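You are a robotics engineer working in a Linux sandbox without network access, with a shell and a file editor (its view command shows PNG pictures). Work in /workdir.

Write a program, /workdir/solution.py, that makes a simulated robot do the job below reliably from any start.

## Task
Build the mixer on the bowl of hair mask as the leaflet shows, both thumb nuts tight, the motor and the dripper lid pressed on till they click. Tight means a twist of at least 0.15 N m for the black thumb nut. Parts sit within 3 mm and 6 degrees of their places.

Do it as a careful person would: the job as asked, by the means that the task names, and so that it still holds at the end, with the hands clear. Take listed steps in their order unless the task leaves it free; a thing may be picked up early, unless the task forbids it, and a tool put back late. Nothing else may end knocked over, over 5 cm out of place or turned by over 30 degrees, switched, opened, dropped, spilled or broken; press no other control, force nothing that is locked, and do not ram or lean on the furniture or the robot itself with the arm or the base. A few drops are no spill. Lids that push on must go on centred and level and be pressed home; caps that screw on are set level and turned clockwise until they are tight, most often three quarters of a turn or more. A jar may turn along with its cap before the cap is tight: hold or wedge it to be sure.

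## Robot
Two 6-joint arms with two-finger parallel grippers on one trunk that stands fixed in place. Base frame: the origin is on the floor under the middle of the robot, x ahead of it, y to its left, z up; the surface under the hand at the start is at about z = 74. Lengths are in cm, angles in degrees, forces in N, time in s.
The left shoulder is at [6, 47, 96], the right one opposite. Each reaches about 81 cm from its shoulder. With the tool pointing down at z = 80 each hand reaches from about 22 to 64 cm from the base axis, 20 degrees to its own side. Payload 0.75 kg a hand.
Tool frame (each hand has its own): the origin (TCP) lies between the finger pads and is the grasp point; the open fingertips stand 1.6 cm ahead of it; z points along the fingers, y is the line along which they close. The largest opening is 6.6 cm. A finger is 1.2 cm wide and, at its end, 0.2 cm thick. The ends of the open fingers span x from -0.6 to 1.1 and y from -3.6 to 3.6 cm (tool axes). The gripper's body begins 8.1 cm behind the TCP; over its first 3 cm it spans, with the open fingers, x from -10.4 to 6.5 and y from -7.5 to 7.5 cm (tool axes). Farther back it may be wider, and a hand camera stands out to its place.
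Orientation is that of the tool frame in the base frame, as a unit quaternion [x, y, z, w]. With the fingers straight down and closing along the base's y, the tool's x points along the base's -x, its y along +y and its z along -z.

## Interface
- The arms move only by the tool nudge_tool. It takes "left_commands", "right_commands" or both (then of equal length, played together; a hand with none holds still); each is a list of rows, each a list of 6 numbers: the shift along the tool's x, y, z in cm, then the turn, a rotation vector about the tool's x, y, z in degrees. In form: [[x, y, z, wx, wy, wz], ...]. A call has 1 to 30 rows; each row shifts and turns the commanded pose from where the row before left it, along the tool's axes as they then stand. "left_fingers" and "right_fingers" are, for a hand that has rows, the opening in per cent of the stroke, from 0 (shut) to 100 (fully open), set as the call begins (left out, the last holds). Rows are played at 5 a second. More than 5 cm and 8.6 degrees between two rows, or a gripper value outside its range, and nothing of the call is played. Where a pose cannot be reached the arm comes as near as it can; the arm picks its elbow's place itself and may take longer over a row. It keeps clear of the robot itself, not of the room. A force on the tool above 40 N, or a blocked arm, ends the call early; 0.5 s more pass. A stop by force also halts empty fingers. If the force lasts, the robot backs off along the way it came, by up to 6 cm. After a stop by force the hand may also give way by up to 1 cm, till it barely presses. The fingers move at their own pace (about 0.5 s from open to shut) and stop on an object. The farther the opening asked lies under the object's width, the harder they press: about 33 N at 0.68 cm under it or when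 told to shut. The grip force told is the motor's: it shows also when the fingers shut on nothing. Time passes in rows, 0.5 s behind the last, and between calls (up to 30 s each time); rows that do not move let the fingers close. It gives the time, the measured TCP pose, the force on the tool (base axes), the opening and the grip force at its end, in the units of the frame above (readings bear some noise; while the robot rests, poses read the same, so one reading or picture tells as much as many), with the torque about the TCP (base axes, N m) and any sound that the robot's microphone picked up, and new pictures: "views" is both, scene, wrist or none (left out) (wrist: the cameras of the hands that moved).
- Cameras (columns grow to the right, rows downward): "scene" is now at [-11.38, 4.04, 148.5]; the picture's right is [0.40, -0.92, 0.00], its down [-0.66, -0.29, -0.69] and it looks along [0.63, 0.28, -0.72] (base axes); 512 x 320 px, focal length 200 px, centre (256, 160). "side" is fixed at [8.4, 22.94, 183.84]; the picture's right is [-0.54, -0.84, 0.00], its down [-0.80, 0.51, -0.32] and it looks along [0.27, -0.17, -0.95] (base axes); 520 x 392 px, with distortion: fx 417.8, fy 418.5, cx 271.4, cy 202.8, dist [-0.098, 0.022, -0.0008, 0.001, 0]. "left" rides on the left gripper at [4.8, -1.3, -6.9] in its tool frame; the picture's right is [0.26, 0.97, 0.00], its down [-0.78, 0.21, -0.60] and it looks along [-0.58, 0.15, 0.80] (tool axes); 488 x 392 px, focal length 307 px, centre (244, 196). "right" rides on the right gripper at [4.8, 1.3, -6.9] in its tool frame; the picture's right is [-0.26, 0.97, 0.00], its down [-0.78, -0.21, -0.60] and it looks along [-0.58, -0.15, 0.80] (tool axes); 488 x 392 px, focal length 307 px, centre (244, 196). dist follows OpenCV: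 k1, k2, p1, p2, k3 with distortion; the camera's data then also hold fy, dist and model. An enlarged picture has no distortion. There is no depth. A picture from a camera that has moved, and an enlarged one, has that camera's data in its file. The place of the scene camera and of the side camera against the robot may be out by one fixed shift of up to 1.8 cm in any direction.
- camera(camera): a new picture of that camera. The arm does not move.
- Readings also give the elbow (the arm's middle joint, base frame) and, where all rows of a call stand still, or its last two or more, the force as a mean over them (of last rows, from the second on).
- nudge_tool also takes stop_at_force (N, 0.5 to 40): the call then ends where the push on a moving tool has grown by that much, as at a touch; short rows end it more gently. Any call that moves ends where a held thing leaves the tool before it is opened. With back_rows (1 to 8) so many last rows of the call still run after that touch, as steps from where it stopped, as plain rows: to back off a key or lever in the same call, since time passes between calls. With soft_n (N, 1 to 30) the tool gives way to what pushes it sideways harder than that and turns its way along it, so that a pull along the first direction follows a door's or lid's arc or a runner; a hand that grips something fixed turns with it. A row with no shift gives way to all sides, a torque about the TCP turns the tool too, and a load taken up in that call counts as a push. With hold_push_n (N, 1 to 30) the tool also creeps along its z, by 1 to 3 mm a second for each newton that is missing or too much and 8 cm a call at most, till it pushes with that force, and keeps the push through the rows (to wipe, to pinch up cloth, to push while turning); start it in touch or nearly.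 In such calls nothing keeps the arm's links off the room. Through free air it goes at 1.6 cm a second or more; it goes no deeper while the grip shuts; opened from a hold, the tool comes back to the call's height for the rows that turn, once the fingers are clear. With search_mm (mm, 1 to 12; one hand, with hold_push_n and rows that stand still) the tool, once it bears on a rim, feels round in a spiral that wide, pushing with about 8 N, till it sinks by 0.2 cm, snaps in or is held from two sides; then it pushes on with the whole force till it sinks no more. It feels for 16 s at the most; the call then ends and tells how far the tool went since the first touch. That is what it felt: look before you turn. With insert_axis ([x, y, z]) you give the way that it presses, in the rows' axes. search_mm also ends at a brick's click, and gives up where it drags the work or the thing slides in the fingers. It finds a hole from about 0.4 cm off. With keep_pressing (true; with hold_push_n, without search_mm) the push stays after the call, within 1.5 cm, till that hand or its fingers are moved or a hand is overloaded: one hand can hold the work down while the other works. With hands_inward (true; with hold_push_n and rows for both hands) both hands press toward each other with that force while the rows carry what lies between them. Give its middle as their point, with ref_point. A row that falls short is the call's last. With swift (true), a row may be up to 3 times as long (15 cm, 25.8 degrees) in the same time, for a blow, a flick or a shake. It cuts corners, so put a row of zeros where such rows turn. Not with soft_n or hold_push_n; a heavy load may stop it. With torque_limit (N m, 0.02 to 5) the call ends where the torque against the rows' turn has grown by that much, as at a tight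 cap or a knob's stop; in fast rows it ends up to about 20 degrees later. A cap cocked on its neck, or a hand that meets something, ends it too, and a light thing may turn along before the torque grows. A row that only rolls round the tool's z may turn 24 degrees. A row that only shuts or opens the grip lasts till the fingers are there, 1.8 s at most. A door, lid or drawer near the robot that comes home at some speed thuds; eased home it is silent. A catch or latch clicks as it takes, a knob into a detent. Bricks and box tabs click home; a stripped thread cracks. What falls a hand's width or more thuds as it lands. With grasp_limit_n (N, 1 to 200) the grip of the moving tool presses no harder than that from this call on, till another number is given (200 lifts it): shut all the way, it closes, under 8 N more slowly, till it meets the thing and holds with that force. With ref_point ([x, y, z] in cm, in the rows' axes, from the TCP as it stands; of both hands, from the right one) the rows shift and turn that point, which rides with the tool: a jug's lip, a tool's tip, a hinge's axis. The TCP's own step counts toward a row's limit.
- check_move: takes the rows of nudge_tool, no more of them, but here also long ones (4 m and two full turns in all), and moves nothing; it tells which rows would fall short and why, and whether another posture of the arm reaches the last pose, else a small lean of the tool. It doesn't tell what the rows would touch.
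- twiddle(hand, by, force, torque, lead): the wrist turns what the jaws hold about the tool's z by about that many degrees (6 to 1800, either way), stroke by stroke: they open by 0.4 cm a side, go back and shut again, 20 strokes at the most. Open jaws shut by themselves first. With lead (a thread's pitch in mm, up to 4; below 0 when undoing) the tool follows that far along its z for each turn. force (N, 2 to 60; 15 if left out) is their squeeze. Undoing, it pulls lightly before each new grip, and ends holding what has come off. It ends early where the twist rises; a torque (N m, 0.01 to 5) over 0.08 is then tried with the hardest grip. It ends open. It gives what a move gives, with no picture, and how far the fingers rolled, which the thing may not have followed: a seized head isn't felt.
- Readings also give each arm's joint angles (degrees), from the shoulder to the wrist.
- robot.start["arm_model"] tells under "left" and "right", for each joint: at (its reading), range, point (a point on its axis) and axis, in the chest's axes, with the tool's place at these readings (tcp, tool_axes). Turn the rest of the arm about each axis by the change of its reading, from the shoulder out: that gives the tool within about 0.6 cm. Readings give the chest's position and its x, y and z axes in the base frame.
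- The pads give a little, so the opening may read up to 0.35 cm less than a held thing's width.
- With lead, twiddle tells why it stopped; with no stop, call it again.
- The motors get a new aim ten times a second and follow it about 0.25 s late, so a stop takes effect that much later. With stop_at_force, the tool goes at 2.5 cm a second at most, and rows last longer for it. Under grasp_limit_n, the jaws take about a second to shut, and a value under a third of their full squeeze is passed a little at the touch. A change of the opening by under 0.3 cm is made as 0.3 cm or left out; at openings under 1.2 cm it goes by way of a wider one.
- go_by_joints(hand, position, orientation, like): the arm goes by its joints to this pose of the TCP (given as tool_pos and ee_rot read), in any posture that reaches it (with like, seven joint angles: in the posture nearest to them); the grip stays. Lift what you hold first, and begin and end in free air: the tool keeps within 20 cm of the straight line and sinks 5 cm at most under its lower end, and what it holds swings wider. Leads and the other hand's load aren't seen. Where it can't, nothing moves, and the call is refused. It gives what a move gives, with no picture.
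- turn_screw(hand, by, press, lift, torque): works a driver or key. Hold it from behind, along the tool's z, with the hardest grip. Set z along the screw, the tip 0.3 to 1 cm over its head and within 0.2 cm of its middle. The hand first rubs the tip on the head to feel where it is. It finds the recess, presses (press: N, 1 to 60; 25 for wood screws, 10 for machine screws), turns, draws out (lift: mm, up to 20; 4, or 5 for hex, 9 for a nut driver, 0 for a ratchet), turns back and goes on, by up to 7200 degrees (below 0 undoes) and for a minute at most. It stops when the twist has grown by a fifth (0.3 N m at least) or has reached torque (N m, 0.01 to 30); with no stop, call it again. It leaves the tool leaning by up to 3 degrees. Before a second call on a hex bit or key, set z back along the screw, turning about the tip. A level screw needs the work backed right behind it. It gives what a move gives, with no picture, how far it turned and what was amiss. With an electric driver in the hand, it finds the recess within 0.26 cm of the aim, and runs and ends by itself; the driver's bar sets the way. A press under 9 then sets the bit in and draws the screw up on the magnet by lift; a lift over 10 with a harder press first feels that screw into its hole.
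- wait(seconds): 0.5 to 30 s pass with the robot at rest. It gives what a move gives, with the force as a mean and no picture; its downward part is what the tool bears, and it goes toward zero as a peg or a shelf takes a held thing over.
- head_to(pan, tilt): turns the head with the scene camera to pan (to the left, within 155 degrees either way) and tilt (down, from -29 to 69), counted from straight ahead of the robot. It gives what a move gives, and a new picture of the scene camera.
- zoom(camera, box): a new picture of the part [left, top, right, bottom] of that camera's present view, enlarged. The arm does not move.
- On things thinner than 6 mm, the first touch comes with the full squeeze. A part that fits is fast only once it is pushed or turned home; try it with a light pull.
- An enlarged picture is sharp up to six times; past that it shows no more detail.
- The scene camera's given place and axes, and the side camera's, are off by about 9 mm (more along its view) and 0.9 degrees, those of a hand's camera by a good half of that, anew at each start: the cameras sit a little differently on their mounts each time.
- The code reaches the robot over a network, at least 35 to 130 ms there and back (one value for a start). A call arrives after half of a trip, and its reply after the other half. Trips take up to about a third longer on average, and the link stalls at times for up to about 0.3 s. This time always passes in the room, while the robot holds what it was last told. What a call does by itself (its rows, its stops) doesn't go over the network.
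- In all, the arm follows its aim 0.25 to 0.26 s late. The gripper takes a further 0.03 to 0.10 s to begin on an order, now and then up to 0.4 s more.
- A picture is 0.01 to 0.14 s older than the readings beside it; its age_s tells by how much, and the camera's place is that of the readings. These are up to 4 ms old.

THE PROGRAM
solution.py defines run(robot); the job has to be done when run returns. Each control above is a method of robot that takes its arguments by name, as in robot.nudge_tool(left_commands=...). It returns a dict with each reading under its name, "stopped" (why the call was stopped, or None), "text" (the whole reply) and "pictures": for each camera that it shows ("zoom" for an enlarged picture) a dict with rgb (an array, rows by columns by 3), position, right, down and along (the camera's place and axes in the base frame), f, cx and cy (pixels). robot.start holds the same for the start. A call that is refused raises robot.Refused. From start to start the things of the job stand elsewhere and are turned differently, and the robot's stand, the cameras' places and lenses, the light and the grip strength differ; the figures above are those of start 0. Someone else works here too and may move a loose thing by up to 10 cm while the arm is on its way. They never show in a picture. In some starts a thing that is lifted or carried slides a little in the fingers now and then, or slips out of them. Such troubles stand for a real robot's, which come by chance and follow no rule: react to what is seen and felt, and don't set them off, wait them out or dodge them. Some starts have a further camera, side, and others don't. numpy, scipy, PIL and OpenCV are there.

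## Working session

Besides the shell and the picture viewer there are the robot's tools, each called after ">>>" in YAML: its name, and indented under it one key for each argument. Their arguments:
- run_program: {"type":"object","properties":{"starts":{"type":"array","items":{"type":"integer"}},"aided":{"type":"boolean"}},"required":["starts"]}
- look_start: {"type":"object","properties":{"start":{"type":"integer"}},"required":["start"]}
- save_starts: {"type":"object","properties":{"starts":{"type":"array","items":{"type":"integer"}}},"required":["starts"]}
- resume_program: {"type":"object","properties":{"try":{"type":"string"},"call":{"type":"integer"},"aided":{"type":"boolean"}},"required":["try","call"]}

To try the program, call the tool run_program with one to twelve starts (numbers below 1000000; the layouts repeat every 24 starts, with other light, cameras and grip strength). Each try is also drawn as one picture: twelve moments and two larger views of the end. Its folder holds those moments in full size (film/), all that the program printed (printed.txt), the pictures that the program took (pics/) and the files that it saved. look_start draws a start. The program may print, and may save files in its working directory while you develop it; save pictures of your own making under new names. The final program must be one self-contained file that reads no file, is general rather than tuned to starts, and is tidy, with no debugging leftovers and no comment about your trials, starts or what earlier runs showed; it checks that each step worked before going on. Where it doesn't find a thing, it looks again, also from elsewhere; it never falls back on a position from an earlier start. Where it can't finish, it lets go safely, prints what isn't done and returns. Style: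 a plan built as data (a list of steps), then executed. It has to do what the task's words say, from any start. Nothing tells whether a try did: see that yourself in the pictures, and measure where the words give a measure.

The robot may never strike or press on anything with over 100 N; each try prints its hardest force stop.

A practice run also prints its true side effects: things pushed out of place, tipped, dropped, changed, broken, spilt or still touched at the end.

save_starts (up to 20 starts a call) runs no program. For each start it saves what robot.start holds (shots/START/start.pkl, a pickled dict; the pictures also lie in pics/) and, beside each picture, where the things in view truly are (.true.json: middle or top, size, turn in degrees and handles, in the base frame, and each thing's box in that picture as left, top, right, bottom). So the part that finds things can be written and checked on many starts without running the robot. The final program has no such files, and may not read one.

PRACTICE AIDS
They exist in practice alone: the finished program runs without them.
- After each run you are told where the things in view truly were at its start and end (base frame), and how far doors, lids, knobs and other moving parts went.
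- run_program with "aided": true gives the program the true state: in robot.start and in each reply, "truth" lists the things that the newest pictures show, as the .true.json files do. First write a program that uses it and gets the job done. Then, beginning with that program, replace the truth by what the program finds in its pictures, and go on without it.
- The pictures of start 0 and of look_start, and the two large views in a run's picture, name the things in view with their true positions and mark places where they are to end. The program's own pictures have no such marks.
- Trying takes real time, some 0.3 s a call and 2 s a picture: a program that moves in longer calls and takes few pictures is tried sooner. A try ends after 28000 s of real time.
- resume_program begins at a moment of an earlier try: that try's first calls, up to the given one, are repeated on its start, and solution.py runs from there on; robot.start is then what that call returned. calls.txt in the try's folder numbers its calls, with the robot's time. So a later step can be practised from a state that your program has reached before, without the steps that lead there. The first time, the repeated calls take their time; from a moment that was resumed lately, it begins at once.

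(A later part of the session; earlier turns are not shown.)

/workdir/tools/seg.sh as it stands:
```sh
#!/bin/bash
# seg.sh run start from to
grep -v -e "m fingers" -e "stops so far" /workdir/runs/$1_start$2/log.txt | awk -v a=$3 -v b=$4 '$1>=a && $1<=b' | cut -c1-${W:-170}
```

```bash
cd /workdir && for x in "42 252 266" "57 200 215" "54 512 522" "61 226 236"; do set -- $x; echo "== $1"; W=150 tools/seg.sh 042 $1 $2 $3 | grep -v -e " m . lid" -e " m . beater" -e "m FAIL . lid" -e "m FAIL . beater" | tail -14; done
```

```text
== 42
 252   m r bush score 0.65 seen 217 step [ -0.13   0.17  -0.17   0.24   0.67 -14.32] chi 3 true [-0.01  0.3   0.03] tilt 0.9/0
 252 IDENT bush [34.59 -0.3  75.53] tilt 0 true [-0.01  0.3   0.03] 0
 252 PICK left bush pitch 0 w 2.2 at [34.59 -0.3  75.53]
 252  travel right [ -5. -15. 100.   0.  85. -90.] short -0.3
 253  travel left [58. 52. 56.  4. 73. -0.] short -0.2
 256   m l bush score 0.72 seen 255 step [-0.08 -0.06  0.03 -0.57 -0.44  3.13] chi 6 true [-0.01  0.17  0.03] tilt 0.3/0
 260   settle [-0.09  0.17 -0.24  0.28  0.19  0.21]
 262   fingers left 0 -> 0.0 25.5
 263   fingers left 3.2 -> 3.2 0.1
 264 MISHAP bush 2: the fingers did not get the bush
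 264 STEP bush 2
 264  travel left [31. 23. 71.  4. 86.  3.] short -0.0
 266   m l bush score 0.85 seen 151 step [ 0.05 -0.01 -0.09 -0.19 -0.24  0.28] chi 1 true [0.05 0.29 0.07] tilt 0.8/0
 266  travel left [-20. -15. 100.   0.  85.   3.] short -0.5
== 57
 205 IDENT bush [29.85 47.53 75.52] tilt 16 true [0.65 0.63 0.02] 0
 205 PICK left bush pitch -15 w 2.2 at [29.85 47.53 75.52]
 205  travel left [  8.  11. 133. -10.  50.  41.] short -0.1
 207   m l bush score 0.25 seen 239 step [ 0.02  0.16 -0.18 -0.18  0.48 -0.59] chi 4 true [0.74 0.69 0.02] tilt 16.7/0
 207   m FAIL l bush score 0.23 seen 239 step [ 0.02  0.21 -0.27 -0.23  0.34  0.82] chi 4 true [0.65 0.63 0.02] tilt 16.9/0
 207   m l bush score 0.44 seen 215 step [-0.05 -0.36  0.51  3.09 -1.03  5.36] chi 26 true [0.66 0.37 0.31] tilt 20.0/0
 207   m FAIL l bush score 0.83 seen 256 step [ -0.02  -0.15  -0.01 -10.18  15.5  -84.71] chi 129 true [0.65 0.63 0.02] tilt 16.9/0
 209   settle [ 0.07 -0.    0.08  0.25 -0.47 -0.11]
 211   fingers left 0 -> 0.0 25.6
 212   fingers left 3.2 -> 3.2 0.0
 213 MISHAP bush 1: the fingers did not get the bush
 213 STEP bush 1
 213  travel left [32. 21. 74. 15. 78. 60.] short -0.2
 215  travel left [-24.  23.  93.  17.  72.  61.] short -0.2
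== 54
 518   m l bush score 0.54 seen 209 step [-0.08  0.03  0.16 -2.93  1.38  1.57] chi 49 true [0.04 0.1  0.  ] tilt 5.7/0
 518   m l bush score 0.58 seen 267 step [-0.11  0.28  0.41  7.24 -4.81 -0.4 ] chi 10 true [0.07 0.1  0.15] tilt 171.3/0
 518   m FAIL l bush score 0.27 seen 292 step [-0.11  0.03  0.5  -1.41  0.7   0.54] chi 15 true [0.07 0.1  0.15] tilt 171.3/0
 518   m l bush score 0.78 seen 208 step [-0.01  0.11 -0.27 28.04 11.58  3.87] chi 13 true [0.11 0.05 0.07] tilt 7.6/0
 518   m l bush score 0.71 seen 208 step [ -0.09  -0.    -0.11  -2.52   6.7  -10.26] chi 27 true [ 0.06  0.08 -0.01] tilt 0.8/0
 518 IDENT bush [50.16 59.68 75.49] tilt 0 true [ 0.06  0.08 -0.01] 0
 518 PICK left bush pitch 0 w 2.2 at [50.16 59.68 75.49]
 518  travel left [-15.  33.  92.  -3.  55.   5.] short -0.1
 520   m FAIL l bush score 0.01 seen 256 step [ 0.04  0.08 -0.05 -0.03  0.09 -0.17] chi 1 true [ 8.86 -2.32 -0.01] tilt 0.8/0
 520   m FAIL l bush score 0.01 seen 256 step [ 0.04  0.08 -0.05 -0.03  0.04 -0.03] chi 0 true [ 8.86 -2.32 -0.01] tilt 0.8/0
 520   m FAIL l bush score 0.01 seen 256 step [ 0.05  0.08 -0.07 -0.09  0.02 -0.12] chi 0 true [ 8.86 -2.32 -0.01] tilt 0.8/0
 520   m FAIL l bush score 0.01 seen 255 step [ 0.1   0.03 -0.1   0.4   0.5   2.81] chi 0 true [ 8.86 -2.32 -0.01] tilt 0.8/0
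 520 MISHAP bush 2: the bush is not where it was thought to be
 520  travel left [-20. -15. 100.   0.  85.   5.] short -0.4
== 61
 232   m l bush score 0.32 seen 209 step [ 0.11 -0.05  0.18 -0.56 -0.83 -1.  ] chi 5 true [0.37 0.02 0.08] tilt 14.4/0
 232   m l bush score 0.53 seen 265 step [-0.09 -0.39  0.3  -0.53 15.32 -0.54] chi 4 true [0.32 0.03 0.17] tilt 164.8/0
 232   m FAIL l bush score 0.23 seen 300 step [ 0.24 -0.3   0.79 -5.85 -0.88 -9.37] chi 8 true [0.32 0.03 0.17] tilt 164.8/0
 232   m l bush score 0.80 seen 167 step [-0.24 -0.03 -0.17 -0.21 15.21  1.4 ] chi 4 true [ 0.26  0.03 -0.06] tilt 15.1/0
 232   m l bush score 0.32 seen 209 step [ 0.11 -0.05  0.18 -0.56 -0.83 -1.  ] chi 5 true [0.37 0.02 0.08] tilt 14.4/0
 232 IDENT bush [28.77 59.02 75.58] tilt 14 true [0.37 0.02 0.08] 0
 232 PICK left bush pitch 0 w 2.2 at [28.77 59.02 75.58]
 232  travel left [-21.  14. 128. -10.  53. -18.] short -0.2
 234   m FAIL l bush score 0.02 seen 254 step [ 0.1  -0.01 -0.03  0.29 -0.21  0.39] chi 3 true [-6.53  3.42  0.08] tilt 14.4/0
 234   m FAIL l bush score 0.02 seen 254 step [ 0.1  -0.01 -0.    0.19 -0.12 -1.15] chi 0 true [-6.53  3.42  0.08] tilt 14.4/0
 234   m FAIL l bush score 0.21 seen 103 step [ 1.96 -1.97  1.08  0.14 -0.48 18.42] chi 37 true [-6.53  3.42  0.08] tilt 14.4/0
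 234   m FAIL l bush score 0.23 seen 100 step [ 1.92 -1.97  1.25  0.44 -1.26 19.87] chi 15 true [-6.53  3.42  0.08] tilt 14.4/0
 234 MISHAP bush 2: the bush is not where it was thought to be
 234  travel left [-20. -15. 100.   0.  85. -18.] short -0.4
```

```bash
cd /workdir; ls; wc -l src/*.py; cat src/a_base.py src/f_arm.py
```

```text
__pycache__
core.py
dev.py
dev_wrapper.py
exp0.py
exp1.py
exp2.py
harness.py
kin0.py
pics
runs
shots
solution.py
src
src_041
src_042
start0
tools
v
   128 src/a_base.py
   199 src/b_solids.py
   150 src/c_parts.py
   225 src/d_view.py
   146 src/e_belief.py
   247 src/f_arm.py
   133 src/g_grips.py
   103 src/h_spot.py
   255 src/h_table.py
   201 src/h_takestock.py
   168 src/i_ways.py
   182 src/j_hands.py
   256 src/k_fit.py
   211 src/m_job.py
  2604 total
from collections import Counter
from contextlib import contextmanager, suppress
from dataclasses import dataclass, field
from functools import cache
from itertools import islice, product

import cv2
import numpy as np
from scipy.spatial import ConvexHull, cKDTree
from scipy.spatial.transform import Rotation

cv2.setNumThreads(1)


class Mishap(Exception):
    """A step went wrong in a way that another try may mend."""


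class Lost(Mishap):
    """A thing is not where it was thought to be."""

    def __init__(self, thing):
        super().__init__(f"the {thing.kind.name} is not where it was thought to be")
        self.thing = thing


# ---------------------------------------------------------------- frames (cm, degrees)

UP = np.array([0.0, 0.0, 1.0])
TABLE_Z = 74.0
BOARD_Z = 74.8


def turn(axis, degrees):
    """Rotation about x, y or z (0, 1, 2) as a 4 x 4 frame; an array of angles gives a stack."""
    angle = np.radians(degrees)
    frame = np.zeros(np.shape(angle) + (4, 4))
    i, j = (axis + 1) % 3, (axis + 2) % 3
    frame[..., axis, axis] = frame[..., 3, 3] = 1
    frame[..., i, i] = frame[..., j, j] = np.cos(angle)
    frame[..., j, i] = np.sin(angle)
    frame[..., i, j] = -np.sin(angle)
    return frame


def shift(x=0.0, y=0.0, z=0.0):
    frame = np.eye(4)
    frame[:3, 3] = x, y, z
    return frame


def make_frame(rotation, position):
    frame = np.eye(4)
    frame[:3, :3], frame[:3, 3] = rotation, position
    return frame


def inverse(frame):
    return np.linalg.inv(frame)


def carry(frame, points):
    return np.asarray(points, float) @ frame[:3, :3].T + frame[:3, 3]


def unit(vectors):
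    return vectors / np.maximum(np.linalg.norm(vectors, axis=-1, keepdims=True), 1e-12)


def length(vector):
    return float(np.linalg.norm(vector))


def cross(a, b):
    return a[..., [1, 2, 0]] * b[..., [2, 0, 1]] - a[..., [2, 0, 1]] * b[..., [1, 2, 0]]


def rotation_of(vector):
    return cv2.Rodrigues(np.radians(np.asarray(vector, float)))[0]


def vector_of(rotation):
    return Rotation.from_matrix(rotation).as_rotvec(degrees=True)


def turn_between(a, b):
    """The shortest rotation vector that takes direction a to direction b."""
    axis = cross(unit(a), unit(b))
    return unit(axis) * np.degrees(np.arctan2(length(axis), unit(a) @ unit(b)))


def nudged(frame, step, pivot=None):
    """The frame shifted by step[:3] and turned by step[3:] about a pivot, all in outer axes."""
    pivot = frame[:3, 3] if pivot is None else pivot
    rotation = rotation_of(step[3:])
    return make_frame(rotation @ frame[:3, :3], rotation @ (frame[:3, 3] - pivot) + pivot + step[:3])


def difference(frame, other, point=(0, 0, 0)):
    """Shift of a body point and turn that lead from other to frame."""
    return np.r_[carry(frame, point) - carry(other, point), vector_of(frame[:3, :3] @ other[:3, :3].T)]


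def tilt_of(frame):
    return float(np.degrees(np.arccos(np.clip(frame[2, 2], -1, 1))))


def yaw_of(frame):
    return float(np.degrees(np.arctan2(frame[1, 0] - frame[0, 1], frame[0, 0] + frame[1, 1])))


def wrap(degrees, period=360.0):
    return (degrees + period / 2) % period - period / 2


def levelled(frame):
    return shift(*frame[:3, 3]) @ turn(2, yaw_of(frame))


def cheapest(costs):
    return np.unravel_index(np.argmin(costs), np.shape(costs))


def ring(radius, count, phase=0.0):
    angles = np.radians(phase + np.arange(count) * 360 / count)
    return radius * np.c_[np.cos(angles), np.sin(angles)]


# ---------------------------------------------------------------- an arm

LOWEST = np.array([-100.0, -60.0, 20.0, -168.0, 12.0, -168.0])
HIGHEST = np.array([150.0, 69.6, 150.0, 168.0, 123.0, 168.0])
FRICTION = np.array([0.17, 0.58, 0.35, 0.15, 0.22, 0.18])   # degrees by which each joint trails its aim
STIFFNESS = np.array([43.0, 265.0, 227.0, 10.4, 37.0, 10.4])   # N m to the radian
FLANGE = shift(20) @ turn(1, 90)
UPPER_ARM = np.hypot(6, 30)
REACH = 58.0   # from the shoulder to the wrist, with the elbow not quite straight
STILL = [0.0] * 6


def linkage(mirror, joints):
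    """Frames of the six joints and of the tool, for one posture or a stack of them."""
    q = np.moveaxis(joints, -1, 0)
    waist = shift(6, -47 * mirror, 96) @ turn(2, mirror * q[0])
    shoulder = waist @ turn(1, q[1])
    elbow = shoulder @ shift(6, 0, 30) @ turn(1, q[2] - 90)
    forearm = elbow @ shift(30) @ turn(0, mirror * q[3])
    wrist = forearm @ turn(1, q[4])
    roll = wrist @ turn(0, mirror * q[5])
    return waist, shoulder, elbow, forearm, wrist, roll, roll @ FLANGE


def postures(mirror, tools):
    """Joint angles that give the tool frames. Where a frame is too far, the elbow comes out straight."""
    x, y, z = np.moveaxis(tools[..., :3, 3] - 20 * tools[..., :3, 2] - (6, -47 * mirror, 96), -1, 0)
    heading, span = np.degrees(np.arctan2(y, x)), np.sqrt(x * x + y * y + z * z)
    lift = np.degrees(np.arccos(np.clip((UPPER_ARM ** 2 + span ** 2 - 900) / (2 * UPPER_ARM * span), -1, 1)))
    fold = np.degrees(np.arccos(np.clip((UPPER_ARM ** 2 + 900 - span ** 2) / (60 * UPPER_ARM), -1, 1)))
    kink = np.degrees(np.arctan2(6, 30))
    shoulder, elbow = np.degrees(np.arctan2(np.hypot(x, y), z)) - lift - kink, 180 - fold + kink
    rest = turn(1, 90 - shoulder - elbow) @ turn(2, -heading) @ tools @ turn(1, -90)
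    forearm, roll = np.arctan2(rest[..., 1, 0], -rest[..., 2, 0]), np.arctan2(rest[..., 0, 1], rest[..., 0, 2])
    wrist = np.arccos(np.clip(rest[..., 0, 0], -1, 1))
    return np.stack([mirror * heading, shoulder, elbow, *np.degrees([mirror * forearm, wrist, mirror * roll])], -1)


def strain(joints):
    """How awkward each posture is; infinite beyond the joints' ranges or with the wrist at the trunk."""
    waist, shoulder, elbow = np.radians(np.moveaxis(joints[..., :3], -1, 0))
    wrist_x = 6 + np.cos(waist) * (6 * np.cos(shoulder) + 30 * np.sin(shoulder) + 30 * np.sin(shoulder + elbow))
    room = np.minimum(joints - LOWEST, HIGHEST - joints) / (20, 10, 25, 25, 22, 25)
    room = np.concatenate([room, (wrist_x[..., None] - 22.5) / 5], -1)
    cost = 2 * (np.maximum(1 - room, 0) ** 2).sum(-1) + (joints[..., 3] / 120) ** 2 + (joints[..., 5] / 400) ** 2
    return np.where(room.min(-1) > 0, cost, np.inf)


def camera_frame(picture):
    u, _, v = np.linalg.svd(np.array([picture["right"], picture["down"], picture["along"]], float).T)
    return make_frame(u @ v, picture["position"])


class Arm(Node):
    """An arm as the node of its true tool frame: its six unknowns are the errors of its joints' readings."""

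    def __init__(self, robot, belief, side):
        self.robot, self.side, self.mirror = robot, side, 1 if side == "right" else -1
        self.belief, self.slot, self.errors = belief, belief.enrol(self), np.zeros(6)
        belief.reset(self, np.diag([1.0, 1.2, 1.2, 2.5, 2.0, 3.0]) ** 2)
        self.foot = shift(6, -47 * self.mirror, 96)
        self.parent = Node(belief, None, self.foot, doubt(0.2, 0.2))
        self.note(robot.start)
        self.aim, self.droop, self.load = self.joints.copy(), np.array([0.05, -0.35, -0.1, 0.0, 0.0, 0.1]), None
        self.adrift, self.heard, self.mate = True, "", None
        self.lens = inverse(linkage(self.mirror, self.joints)[-1]) @ camera_frame(robot.start["pictures"][side])
        self.camera = Node(belief, self, self.lens, doubt(0.4, 0.45))

    # where it is

    def note(self, reply):
        tool = make_frame(Rotation.from_quat(reply[self.side + "_ee_rot"]).as_matrix(), reply[self.side + "_tool_pos"])
        self.joints, self.gap = postures(self.mirror, tool), float(reply[self.side + "_finger_gap"])
        self.reply = reply

    def note_picture(self, picture):
        self.joints = postures(self.mirror, camera_frame(picture) @ inverse(self.lens))

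    def correct(self, change):
        self.errors = self.errors + change

    def links(self, joints):
        stand = self.parent.local @ inverse(self.foot)
        return [stand @ frame for frame in linkage(self.mirror, joints + self.errors)]

    def tool_at(self, joints):
        return self.links(joints)[-1]

    def solve(self, tools):
        return postures(self.mirror, self.foot @ inverse(self.parent.local) @ tools) - self.errors

    @property
    def frame(self):
        return self.tool_at(self.joints)

    @property
    def body(self):
        return hand_shape(round(self.gap, 1)), self.frame

    def own_motion(self, pivot):
        links = np.array(self.links(self.joints)[:6])
        axes = links[np.arange(6), :3, [2, 1, 1, 0, 1, 0]] * np.where([1, 0, 0, 1, 0, 1], self.mirror, 1)[:, None]
        return np.vstack([np.radians(cross(axes, pivot - links[:, :3, 3])).T, axes.T])

    def limb_balls(self, joints):
        """Balls along the upper arm and the forearm."""
        _, shoulder, elbow, wrist = (frame[..., None, :3, 3] for frame in self.links(joints)[:4])
        share = np.linspace(0, 1, 7)[:, None]
        middles = np.concatenate([shoulder + share * (elbow - shoulder), elbow + share * (wrist - elbow)], -2)
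        return np.concatenate([middles, np.full(middles.shape[:-1] + (1,), 4.5)], -1)

    def raised(self, joints, height):
        """The posture with the tool so much higher, drawn in as far as the reach asks."""
        tool = shift(z=height) @ self.tool_at(joints)
        wrist = carry(tool, (0, 0, -20)) - self.foot[:3, 3]
        spare = np.sqrt(max(REACH ** 2 - wrist[2] ** 2, 1)) / length(wrist[:2])
        return self.solve(shift(*wrist[:2] * min(spare - 1, 0)) @ tool) if height else joints

    # how it moves

    def call(self, control, **arguments):
        reply = getattr(self.robot, control)(**arguments)
        self.heard += "".join(line for line in reply["text"].splitlines() if line.startswith("heard"))
        self.note(reply)
        self.mate.note(reply)
        return reply

    def rows(self, aims, pace):
        """Rows that lead the commanded pose through the aims, joint by joint in step."""
        corners = np.vstack([self.aim, aims])
        fine = np.vstack([np.linspace(a, b, 20, endpoint=False) for a, b in zip(corners, corners[1:])] + [corners[-1]])
        tools = linkage(self.mirror, fine)[-1]
        steps = inverse(tools[:-1]) @ tools[1:]
        effort = np.maximum.reduce([np.linalg.norm(steps[:, :3, 3], axis=1) / 3.5, np.linalg.norm(vector_of(steps[:, :3, :3]), axis=1) / 6.5,
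                                    np.abs(np.diff(fine, axis=0)).max(1) / 12]) / pace
        done = np.r_[0, np.cumsum(effort + 1e-9)]
        share = np.linspace(0, 1, int(np.ceil(1.25 * done[-1])) + 1)[1:]
        marks = (share - 0.25 * np.sin(2 * np.pi * share) / (2 * np.pi)) * done[-1]
        stops = np.array([np.interp(marks, done, column) for column in fine.T]).T
        tools = linkage(self.mirror, np.vstack([self.aim, stops]))[-1]
        steps = inverse(tools[:-1]) @ tools[1:]
        return np.c_[steps[:, :3, 3], vector_of(steps[:, :3, :3])].tolist()

    def play(self, rows, gap=None, **options):
        """Sends rows. Returns why they were cut short, if they were."""
        if gap is not None:
            options[self.side + "_fingers"] = float(np.clip(100 * gap / STROKE, 0, 100))
        for first in range(0, len(rows), 30):
            self.call("nudge_tool", **{self.side + "_commands": rows[first:first + 30]}, **options)
            if self.reply["stopped"]:
                return self.reply["stopped"]
        return None

    def send(self, aims, pace=1.0, rest=0, **options):
        stopped = self.play(self.rows(aims, pace) + [STILL] * rest, **options)
        self.aim = self.joints if stopped else np.array(aims[-1])
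        self.adrift = self.adrift or bool(stopped)
        return stopped

    def follow(self, path, pace=1.0, rest=1, free=True, **options):
        """Goes through postures, with each joint's aim set ahead by its friction. In free air it learns the droop."""
        start = at = self.joints
        aims, way = [self.aim], np.zeros(6)
        for joints in path:
            moving = np.abs(joints - at) > 0.04
            way = np.where(moving, np.sign(joints - at), way)
            if len(aims) == 1:
                aims.append(np.where(moving, at + self.droop + 0.8 * way * FRICTION, self.aim))
            aims.append(np.where(moving, joints + self.droop + way * FRICTION, aims[-1]))
            at = np.where(moving, joints, at)
        stopped = self.send(aims[1:], pace, rest, **options)
        if not stopped and np.abs(at - self.joints).max() > 8:
            self.adrift, stopped = True, "fell short"
        if free and not stopped:
            miss = np.clip(at - self.joints, -0.6, 0.6)
            self.droop += np.where(np.abs(self.joints - start) > 0.1, 0.5, 0.25) * np.abs(way) * miss
        return stopped

    def line(self, goal, step=1.0):
        """Postures along the straight way from where the tool is to a goal frame."""
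        start = self.frame
        way = difference(goal, start)
        count = int(max(length(way[:3]) / step, length(way[3:]) / 5)) + 1
        return self.solve(np.array([nudged(start, way * k / count) for k in range(1, count + 1)]))

    def glide(self, goal, pace=0.5, **options):
        return self.follow(self.line(goal), pace, **options)

    def settle(self, goal, point=(0, 0, 0), within=0.05, tries=3):
        """Corrects the pose until a point of the tool is over its place."""
        droop = self.droop.copy()
        for attempt in range(tries):
            miss = difference(goal, self.frame, point)
            if length(miss[:2]) < within and abs(miss[2]) < 3 * within and length(miss[3:]) < 16 * within:
                break
            self.glide(goal)
            if length(difference(goal, self.frame, point)[:3]) > (1.2 if attempt else 2.0):
                self.droop = droop
                self.relax()
                raise Mishap(f"the {self.side} hand is held up")

    def press(self, goal, way, force, point=(0, 0, 0), **options):
        """Aims at a goal, and so far beyond it that a blocked tool pushes along way with the force (N)."""
        joints = self.solve(goal)
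        direction = np.sign(self.solve(shift(*way) @ goal) - joints)
        torque = np.degrees(self.own_motion(carry(self.frame, point))[:3].T) @ way * force / 100
        ahead = np.where(np.abs(self.solve(shift(*way) @ goal) - joints) > 0.1, direction * FRICTION, 0)
        return self.send([joints + self.droop + ahead + np.degrees(torque / STIFFNESS)], 0.25, 1, **options)

    def roll(self, degrees, step=24.0, rest=0, **options):
        """Turns the hand about its own axis, clockwise for positive degrees."""
        count = int(np.ceil(abs(degrees) / step))
        stopped = self.play([STILL] * ("gap" in options) + [[0, 0, 0, 0, 0, degrees / count]] * count + [STILL] * rest, **options)
        self.aim = self.joints if stopped else self.aim + np.r_[0, 0, 0, 0, 0, self.mirror * degrees]
        self.adrift = self.adrift or bool(stopped)
        return stopped

    @property
    def rolled(self):
        return self.mirror * self.joints[5]

    def relax(self):
        return self.send([self.joints + self.droop], 0.5)

    def anchor(self):
        """After a stop the commanded pose is not known exactly: sets it anew. For free air only."""
        if self.adrift:
            tool = linkage(self.mirror, self.joints)[-1]
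            self.aim, self.adrift = self.joints, False
            with suppress(self.robot.Refused):
                self.call("go_by_joints", hand=self.side, position=tool[:3, 3].tolist(), like=np.insert(self.joints, 2, 0).tolist(),
                          orientation=Rotation.from_matrix(tool[:3, :3]).as_quat().tolist())

    @property
    def push(self):
        """The upward force on the tool."""
        return self.reply[self.side + "_force"][2]

    @property
    def twist(self):
        """The torque against a clockwise turn of a hand that points down."""
        return self.reply[self.side + "_ft_torque"][2]

    def fingers(self, gap, **options):
        return self.play([STILL] * 3, gap, **options)
```

```bash
cd /workdir; cat src/b_solids.py src/c_parts.py
```

```text
# ---------------------------------------------------------------- solids


def strokes(starts, ends, spacing):
    """Points and directions along straight edges."""
    span = np.linalg.norm(ends - starts, axis=1)
    counts = np.maximum(np.round(span / spacing).astype(int), 1)
    index = np.repeat(np.arange(len(starts)), counts)
    share = (np.arange(len(index)) - np.repeat(np.cumsum(counts) - counts, counts) + 0.5) / counts[index]
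    return starts[index] + share[:, None] * (ends - starts)[index], unit(ends - starts)[index], index


class Lathe:
    """A turned solid. The profile runs anticlockwise through (radius, height, weight of that edge)."""

    def __init__(self, profile, colour, frame=None, outline=1.0):
        profile = np.array(profile, float)
        self.corners, self.weights = profile[:, :2], profile[:, 2]
        self.steps = np.roll(self.corners, -1, 0) - self.corners
        self.walls = (self.corners[:, 0] + np.roll(self.corners[:, 0], -1)) > 1e-6
        self.colour, self.outline = colour, outline
        self.frame = np.eye(4) if frame is None else frame
        self.back = inverse(self.frame)
        self.hull = carry(self.frame, [(*xy, z) for r, z in self.corners for xy in ring(r, 16)])

    def edges(self, eye, spacing):
        eye = carry(self.back, eye)
        found = []
        for (radius, z), weight in zip(self.corners, self.weights):
            if weight > 0:
                xy = ring(1.0, max(int(2 * np.pi * radius / spacing), 12), 7.0)
                flat = np.zeros(len(xy))
                found.append((np.c_[radius * xy, flat + z], np.c_[-xy[:, 1], xy[:, 0], flat], flat + weight))
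        sides = (self.steps[:, 1] > 0.5 * spacing) & self.walls & (self.outline > 0)
        start, step = self.corners[sides], self.steps[sides]
        cosine = (start[:, 0] + step[:, 0] / step[:, 1] * (eye[2] - start[:, 1])) / max(length(eye[:2]), 1e-6)
        seen = np.abs(cosine) < 0.97
        if seen.any():
            start, end = np.tile(start[seen], (2, 1)), np.tile((start + step)[seen], (2, 1))
            angle = np.arctan2(eye[1], eye[0]) + np.r_[np.arccos(cosine[seen]), -np.arccos(cosine[seen])]
            way = np.c_[np.cos(angle), np.sin(angle)]
            points, along, _ = strokes(np.c_[way * start[:, :1], start[:, 1]], np.c_[way * end[:, :1], end[:, 1]], spacing)
            found.append((points, along, np.full(len(points), self.outline)))
        return [(carry(self.frame, p), d @ self.frame[:3, :3].T, w) for p, d, w in found]

    def hit(self, eye, rays):
        """How far along each ray the solid begins."""
        eye, rays = carry(self.back, eye), rays @ self.frame[:3, :3]
        (r, z), (dr, dz) = self.corners[self.walls].T, self.steps[self.walls].T
        flat = np.abs(dz) < 1e-6
        rise = np.where(np.abs(rays[:, 2:]) < 1e-9, 1e-9, rays[:, 2:])
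        a0, b0, c0 = (rays[:, :2] ** 2).sum(1)[:, None], (rays[:, :2] @ eye[:2])[:, None], eye[:2] @ eye[:2]
        t = (z[flat] - eye[2]) / rise
        share = (np.sqrt(np.maximum(a0 * t * t + 2 * b0 * t + c0, 0)) - r[flat]) / dr[flat]
        nearest = np.where((share >= 0) & (share <= 1) & (t > 0), t, np.inf).min(1, initial=np.inf)
        r, z, slope, dz = r[~flat], z[~flat], dr[~flat] / dz[~flat], dz[~flat]
        m, k = r + slope * (eye[2] - z), slope * rise
        a, b, c = a0 - k * k + 1e-12, b0 - m * k, c0 - m * m
        square = b * b - a * c
        root = np.sqrt(np.maximum(square, 0))
        for t in ((-b - root) / a, (-b + root) / a):
            share = (eye[2] + t * rise - z) / dz
            good = (square > 0) & (share >= 0) & (share <= 1) & (t > 0)
            nearest = np.minimum(nearest, np.where(good, t, np.inf).min(1, initial=np.inf))
        return nearest

    def distance(self, points):
        points = carry(self.back, points)
        r = np.hypot(points[:, :1], points[:, 1:2]) - self.corners[self.walls, 0]
        z = points[:, 2:] - self.corners[self.walls, 1]
        dr, dz = self.steps[self.walls].T
        share = np.clip((r * dr + z * dz) / (dr * dr + dz * dz), 0, 1)
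        gap = np.sqrt(((r - share * dr) ** 2 + (z - share * dz) ** 2).min(1))
        crossings = ((z >= 0) != (z >= dz)) & (r < z * dr / np.where(dz == 0, 1, dz))
        return np.where(crossings.sum(1) % 2 == 1, -gap, gap)


class Block:
    """A convex solid round the given corners."""

    def __init__(self, corners, colour, weight=1.0):
        self.hull, self.colour = np.array(corners, float), colour
        hull = ConvexHull(self.hull)
        self.planes = hull.equations[np.unique(hull.equations.round(4), axis=0, return_index=True)[1]]
        ends = [(np.delete(face, k), i, j) for i, face in enumerate(hull.simplices)
                for k, j in enumerate(hull.neighbors[i]) if i < j and hull.equations[i, :3] @ hull.equations[j, :3] < 0.999]
        self.ends = self.hull[np.array([e[0] for e in ends])]
        self.faces = hull.equations[np.array([e[1:] for e in ends])]
        self.weight = weight

    def edges(self, eye, spacing):
        facing = (self.faces @ np.r_[eye, 1] > 0).sum(1)
        if self.weight == 0 or not facing.any():
            return []
        points, along, index = strokes(self.ends[facing > 0, 0], self.ends[facing > 0, 1], spacing)
        sharp = 1 - (self.faces[:, 0, :3] * self.faces[:, 1, :3]).sum(1)
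        return [(points, along, self.weight * np.where(facing == 1, 1, np.minimum(sharp, 1))[facing > 0][index])]

    def hit(self, eye, rays):
        height, closing = self.planes @ np.r_[eye, 1], rays @ self.planes[:, :3].T
        t = -height / np.where(np.abs(closing) < 1e-9, 1e-9, closing)
        enter, leave = np.where(closing < 0, t, 0).max(1), np.where(closing >= 0, t, np.inf).min(1)
        return np.where((enter > 0) & (enter < leave), enter, np.inf)

    def distance(self, points):
        return (points @ self.planes[:, :3].T + self.planes[:, 3]).max(1)


class Trace:
    """Edges without a body: a closed line of corners on a face that looks up (1) or down (-1)."""

    colour = None

    def __init__(self, outline, z, weight=1.0, facing=1):
        self.hull, self.weight, self.facing = np.c_[outline, np.full(len(outline), z)], weight, facing

    def edges(self, eye, spacing):
        if (eye[2] - self.hull[0, 2]) * self.facing < 0:
            return []
        starts, ends = self.hull, np.roll(self.hull, -1, 0)
        points, along, _ = strokes(starts, ends, spacing)
        stride = max(int(len(points) * spacing / np.linalg.norm(ends - starts, axis=1).sum()), 1)
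        stride -= 1 - stride % 2
        return [(points[::stride], along[::stride], np.full(len(points[::stride]), self.weight))]


class Bore(Trace):
    """A round hole in a level face; rims are (radius, depth, weight), from the face down."""

    def __init__(self, x, y, z, rims):
        super().__init__(ring(rims[0][0], 8) + (x, y), z)
        self.middle, self.rims = np.array([x, y, z]), rims

    def edges(self, eye, spacing):
        eye, found = eye - self.middle, []
        for k, (radius, depth, weight) in enumerate(self.rims if eye[2] > 0 else ()):
            xy = ring(1.0, max(int(2 * np.pi * radius / spacing), 12), 7.0)
            points = np.c_[radius * xy, np.full(len(xy), -depth)]
            keep = np.ones(len(xy), bool)
            for wide, level, _ in self.rims[:k]:
                keep &= np.linalg.norm(points[:, :2] + (eye - points)[:, :2] * (depth - level) / (eye[2] + depth), axis=1) < wide
            points = points + (eye - points) * depth / (eye[2] + depth) + self.middle
            found.append((points[keep], np.c_[-xy[:, 1], xy[:, 0], 0 * xy[:, 0]][keep], np.full(keep.sum(), weight)))
        return found


def circle(x, y, z, radius, weight=1.0):
    return Trace(ring(radius, 72) + (x, y), z, weight)


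def prism(outline, low, high, colour, weight=1.0):
    return Block([(*xy, z) for xy in outline for z in (low, high)], colour, weight)


def box(x, y, z, colour=None, weight=1.0):
    return Block([(a, b, c) for a in x for b in y for c in z], colour, weight)


def rod(start, end, radius, colour, outline=1.0):
    way = np.subtract(end, start)
    frame = make_frame(rotation_of(turn_between(UP, way)), start)
    return Lathe([(0, 0, 0), (radius, 0, 0), (radius, length(way), 0), (0, length(way), 0)], colour, frame, outline)


class Shape:
    """Solids and traces that make up one rigid thing. Glass solids hide nothing."""

    def __init__(self, *pieces):
        self.pieces = pieces
        self.solids = [p for p in pieces if not isinstance(p, Trace)]
        self.opaque = [p for p in self.solids if p.colour != "glass"]
        self.hull = np.vstack([p.hull for p in pieces])
        self.centre = (self.hull.min(0) + self.hull.max(0)) / 2
        self.half = np.ptp(self.hull, axis=0) / 2
        self.radius = float(np.linalg.norm(self.hull - self.centre, axis=1).max())

    def edges(self, eye, spacing):
        found = [e for piece in self.pieces for e in piece.edges(eye, spacing)]
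        return [np.concatenate(column) for column in zip(*found)]

    def hit(self, eye, rays):
        return np.array([solid.hit(eye, rays) for solid in self.opaque])

    def distance(self, points):
        return np.min([solid.distance(points) for solid in self.solids], axis=0)


def depth_along(bodies, eye, rays):
    """How far each ray runs before it meets one of the (shape, frame) bodies."""
    depth = np.full(len(rays), np.inf)
    for shape, frame in bodies:
        centre = carry(frame, shape.centre) - eye
        near = centre @ centre - np.maximum(rays @ centre, 0) ** 2 < shape.radius ** 2
        if near.any():
            found = shape.hit(carry(inverse(frame), eye), rays[near] @ frame[:3, :3]).min(0, initial=np.inf)
            depth[near] = np.minimum(depth[near], found)
    return depth


# ---------------------------------------------------------------- the parts and the hand


@dataclass(eq=False)
class Kind:
    """A sort of part. Its z axis points up once it is fitted."""

    name: str
    shape: Shape
    bands: tuple = ()        # (radius, low, high) of the round stretches that the fingers may take, the best first
    handle: tuple = (0, 0)   # where the axis of those stretches lies
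    period: float = 0.0      # the turn after which it looks the same; 0 for a plain turned part
    keyed: bool = False      # it has to be fitted at a given turn
    stands: bool = True      # it may be set down upright on the way
    heft: float = 0.0        # how much it matters to hold it near its middle
    finest: float = 70.0     # pixels to the centimetre, beyond which its facets show
    rests: tuple = (0,)      # the tilts at which it may lie
    face: tuple = ()         # the gap of the fingertips and the height at which they press it home
    lift: float = 3.0        # how far it has to go straight up when it is taken


def toothed(count, root, tip, height, colour):
    tooth = [(root, -0.12, 0), (tip, -0.051, 0), (tip, 0.051, 0), (root, 0.12, 0)]
    outline = np.vstack([carry(turn(2, 360 * k / count), tooth)[:, :2] for k in range(count)])
    wheel = Lathe([(0.3, 0, 1), (tip, 0, 0), (tip, height, 0), (0.3, height, 0)], colour, outline=0)
    return wheel, Trace(outline, height, facing=1), Trace(outline, 0, facing=-1)


def post(x, y, foot, wide, shoulder, slim, top, colour, chamfer=0.1):
    return Lathe([(0, foot, 0), (wide, foot, 0.5), (wide, shoulder, 0.5), (slim, shoulder, 0.5), (slim, top - chamfer, 0.4),
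                  (slim - chamfer, top, 1), (0, top, 0)], colour, shift(x, y))


SHAFTS = ((2.2, 0.0), (-2.2, 0.0))
STUDS = ((5.5, 0.4), (-5.5, 0.4))
DRIVE = (1.2, 3.72)
SPOUT = (0.0, -5.5)
WIRE = ((0.63, 0, 0.44), (1.93, 0, 0.82), (1.93, 0, 4.55), (0.3, 0, 5.98))

BOWL = Kind("bowl", Shape(
    Lathe([(0, 0, 0), (6.3, 0, 0.5), (7.8, 8.0, 1), (7.8, 8.6, 1), (7.8, 8.8, 0.2), (7.4, 8.8, 0.2), (6.4, 1.5, 0), (0, 1.5, 0)],
          "glass", outline=0),
    Lathe([(0, 1.5, 0), (6.4, 1.5, 0), (6.54, 2.13, 1), (0, 2.13, 0)], "mask", outline=0),
    *[Lathe([(0, 2.13, 0), (0.3, 2.13, 1), (0.3, 3.52, 2), (0.14, 3.72, 3), (0, 3.72, 0)], "steel", shift(x, y), 2) for x, y in SHAFTS]),
    period=180, keyed=True)
BEATER = Kind("beater", Shape(
    Lathe([(0, 0, 0), (0.63, 0, 1), (0.63, 2.55, 0.5), (0.3, 3.03, 0.3), (0.3, 10.27, 1), (0.17, 10.4, 2), (0, 10.4, 0)], "steel"),
    *[rod(carry(turn(2, a), p), carry(turn(2, a), q), 0.095, "steel", 0.5) for a in (0, 90, 180, 270) for p, q in zip(WIRE, WIRE[1:])]),
    bands=((0.3, 6.4, 10.3),), period=90, stands=False, heft=0.05, rests=(0, 90, 101))
LID = Kind("lid", Shape(
    Lathe([(0, -1.27, 0), (7.3, -1.27, 0), (7.3, -0.45, 0), (8, -0.45, 0.5), (8, 0, 1), (0, 0, 0)], "cream"),
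    *[Bore(x, y, 0, [(0.88, 0, 2), (0.79, 0.1, 2)]) for x, y in SHAFTS], Bore(*SPOUT, 0, [(0.82, 0, 2), (0.73, 0.1, 2)]),
    *[post(x, y, 0, 0.6, 2.83, 0.3, 4.13, "cream") for x, y in STUDS], post(*DRIVE, 0, 0.8, 0.9, 0.4, 3.24, "cream")),
    bands=((0.4, 0.9, 3.14),), handle=DRIVE, period=360, keyed=True)
BUSH = Kind("bush", Shape(
    Lathe([(0.323, 0, 0.5), (0.637, 0, 0.5), (0.757, 0.12, 0.5), (0.757, 0.49, 0.5), (1.1, 0.49, 1), (1.1, 1.4, 1), (0.323, 1.4, 1)], "grey")),
    bands=((1.1, 0.49, 1.4),), rests=(0, 49, 90, 180))
ORANGE = Kind("orange gear", Shape(
    *toothed(28, 2.02, 2.33, 0.7, "orange"), Lathe([(0.323, 0.7, 0), (0.9, 0.7, 1), (0.9, 1.6, 2), (0.323, 1.6, 2)], "orange", outline=2)),
    bands=((0.9, 0.7, 1.6), (2.33, 0, 0.7)), period=360 / 28, rests=(0, 24, 148, 180))
BLUE = Kind("blue gear", Shape(
    *toothed(20, 1.42, 1.73, 0.7, "blue"), Lathe([(0.423, 0.7, 0), (0.8, 0.7, 0.5), (0.8, 2.6, 1), (0.423, 2.6, 1)], "blue")),
    bands=((0.8, 0.7, 2.6), (1.73, 0, 0.7)), period=360 / 20, rests=(0, 26, 112, 180))
COVER = Kind("cover", Shape(
    prism([(s * x, y) for s in (1, -1) for x, y in ((4.61, -3.0), (6.62, -1.21), (6.62, 2.39), (2.8, 6.42))], 0, 3.26, "green"),
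    Lathe([(2.25, 3.26, 0.5), (2.585, 3.26, 0.5), (2.585, 4.8, 1), (2.25, 4.8, 1)], "green", shift(*DRIVE)),
    circle(*DRIVE, 3.26, 0.96), *[circle(x, y, 3.26, 0.36, 2) for x, y in STUDS]),
    bands=((2.585, 3.26, 4.8),), handle=DRIVE, period=360, keyed=True)
NUT = Kind("thumb nut", Shape(
    Lathe([(0.328, 0.1, 0.5), (0.44, 0, 0.5), (0.717, 0, 1), (0.717, 0.706, 0.5), (0.98, 0.706, 0.3), (1.08, 0.81, 0.7), (1.08, 2.0, 1),
           (0.328, 2.0, 1)], "black")),
    bands=((1.09, 0.81, 2.0), (0.717, 0, 0.7)), finest=50, rests=(0, 90, 180))
MOTOR = Kind("motor", Shape(
    Lathe([(0, 0.8, 0), (1.09, 0.8, 0), (1.09, 0, 0.7), (2.045, 0, 0.5), (2.2, 0.155, 0.7), (2.2, 6.21, 0), (0, 6.21, 0)], "cream"),
    Lathe([(0, 6.21, 0), (2.2, 6.21, 1), (2.2, 7.4, 1), (0, 7.4, 0)], "green"),
    Lathe([(0, 7.4, 0), (2.2, 7.4, 0), (2.2, 8.78, 0.3), (1.774, 9.4, 0.5), (0, 9.4, 0)], "cream"),
    Lathe([(0, 9.4, 0), (1.084, 9.4, 1), (1.084, 9.7, 0.7), (0, 9.8, 0)], "green")),
    bands=((2.2, 0.2, 8.75),), heft=0.25, rests=(0, 90, 180), face=(3.2, 9.4))
DRIPPER = Kind("dripper", Shape(
    Lathe([(0.29, 0, 1), (0.545, 0, 0.5), (0.693, 0.15, 0.5), (0.693, 1.2, 0.7), (1.09, 1.2, 1), (1.9, 3.0, 0.5), (1.9, 6.2, 1),
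           (1.6, 6.2, 1), (1.6, 3.1, 0), (0.29, 1.3, 0)], "yellow")),
    bands=((1.9, 3.0, 6.2), (0.693, 0.15, 1.2)), stands=False, heft=0.05, rests=(0, 66, 90, 180))
CAP = Kind("dripper lid", Shape(
    Lathe([(0.282, 0, 0.3), (1.45, 0, 0.3), (1.55, 0.5, 0), (2.0, 0.5, 1), (2.0, 1.5, 1), (0.485, 1.5, 1.5), (0.282, 1.3, 1.5)], "white")),
    bands=((2.0, 0.5, 1.5),), rests=(0, 24, 180), face=(2.2, 1.5))
PIN = Kind("drip pin", Shape(
    Lathe([(0, 0, 0), (0.15, 0, 0.5), (0.25, 0.1, 0.5), (0.25, 5.52, 0), (0, 5.52, 0)], "steel"),
    Lathe([(0, 5.52, 0), (0.75, 5.52, 1), (0.75, 7.04, 0.7), (0.6, 7.2, 0.7), (0, 7.2, 0)], "red")),
    bands=((0.75, 5.52, 7.05), (0.25, 0.5, 5.5)), stands=False, rests=(0, 86), lift=6.5)
PLANK = box((-13.5, 13.5), (-15.5, 15.5), (0, 0.8), "wood")
PEG_BOARD = Kind("board with pegs", Shape(PLANK, *[rod((x, -11, 0.8), (x, -11, 2.8), 0.28, "wood", 6) for x in (2, 9.5)]), period=360, keyed=True)
HOLDER_BOARD = Kind("board with holders", Shape(
    PLANK, box((-10.6, -7.4), (9.4, 12.6), (0.8, 2.2), "wood", 3), box((4.9, 7.1), (9.9, 12.1), (0.8, 6.6), "wood", 3)), period=360, keyed=True)
LEAFLET = Kind("leaflet", Shape(*[Block([(x, y, z) for y in (-21, 21) for x, z in ((0, 0), (13.5, 26.5), (back, 0))], "white", weight)
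                                  for back, weight in ((0.3, 1), (13.5, 0))]), period=90, keyed=True)
BOARDS = (HOLDER_BOARD, PEG_BOARD)
PIN_IN_HOLDER = shift(6, 11, 1.1)
STEADY = (*BOARDS, LEAFLET, BOWL)   # these stand flat on the table
STOCK = (*BOARDS, LEAFLET, BOWL, LID, COVER, MOTOR, DRIPPER, ORANGE, ORANGE, BLUE, PIN, CAP, NUT, NUT, BUSH, BUSH, BEATER, BEATER)

TIP = 1.64
PAD = np.array([0.3, 0.0, 0.7])
STROKE = 6.6
FINGER = ((TIP, -0.155, 0.837, 0.0, 0.156), (-3.0, -1.83, 1.75, 0.47, 2.21), (-4.4, -2.3, 2.1, 0.6, 3.1), (-8.1, -2.0, 2.6, 0.6, 3.4))
PALM = (((-2.3, 2.7), (-7.5, 7.5), (-10.6, -8.1)), ((2.7, 6.5), (-2.6, 2.6), (-9.6, -6.5)),
        ((-10.4, -2.3), (-2.4, 2.4), (-14.5, -9.0)), ((-3.2, 3.2), (-3.6, 3.6), (-22.0, -10.6)))


def finger_blocks(gap, sections, grown=0.0):
    return [Block([(x, side * (gap / 2 + y), z + grown) for z, x0, x1, y0, y1 in sections
                   for x in (x0 - grown, x1 + grown) for y in (y0, y1 + grown)], "black") for side in (1, -1)]


@cache
def hand_shape(gap):
    """The hand with its fingers at a gap, a little larger than life."""
    return Shape(*finger_blocks(gap, FINGER[:2], 0.04), *finger_blocks(gap, FINGER[1:], 0.1), *[box(*sides, "black") for sides in PALM])


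@cache
def fingertips(gap):
    """The front parts of the fingers, with only the edges that are really there."""
    blocks = finger_blocks(gap, FINGER[:2])
    for block in blocks:
        real = block.ends[:, :, 2].max(1) > 0
        block.ends, block.faces = block.ends[real], block.faces[real]
    return Shape(*blocks)


def fill(low, high, radius):
    """Middles of a row of balls that just fills a stretch."""
    inner = max(high - low - 2 * radius, 0)
    return (low + high) / 2 + np.linspace(-inner / 2, inner / 2, int(np.ceil(inner / (1.5 * radius))) + 1)


@cache
def hand_balls(gap):
    """Rows of x, y, z and radius that fill the hand."""
    balls, z = [], TIP - 0.1
    while z > -8:
        x0, x1, y0, y1 = (np.interp(-z, [-row[0] for row in FINGER], [row[k] for row in FINGER]) for k in range(1, 5))
        radius = (y1 - y0) / 2
        balls += [(x, side * (gap / 2 + y0 + radius), z, radius) for x in fill(x0, x1, radius) for side in (1, -1)]
        z -= 1.6 * radius
    for sides in PALM:
        radius = min(high - low for low, high in sides) / 2
        balls += [(*middle, 1.1 * radius) for middle in product(*[fill(low, high, radius) for low, high in sides])]
    return np.array(balls)
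```

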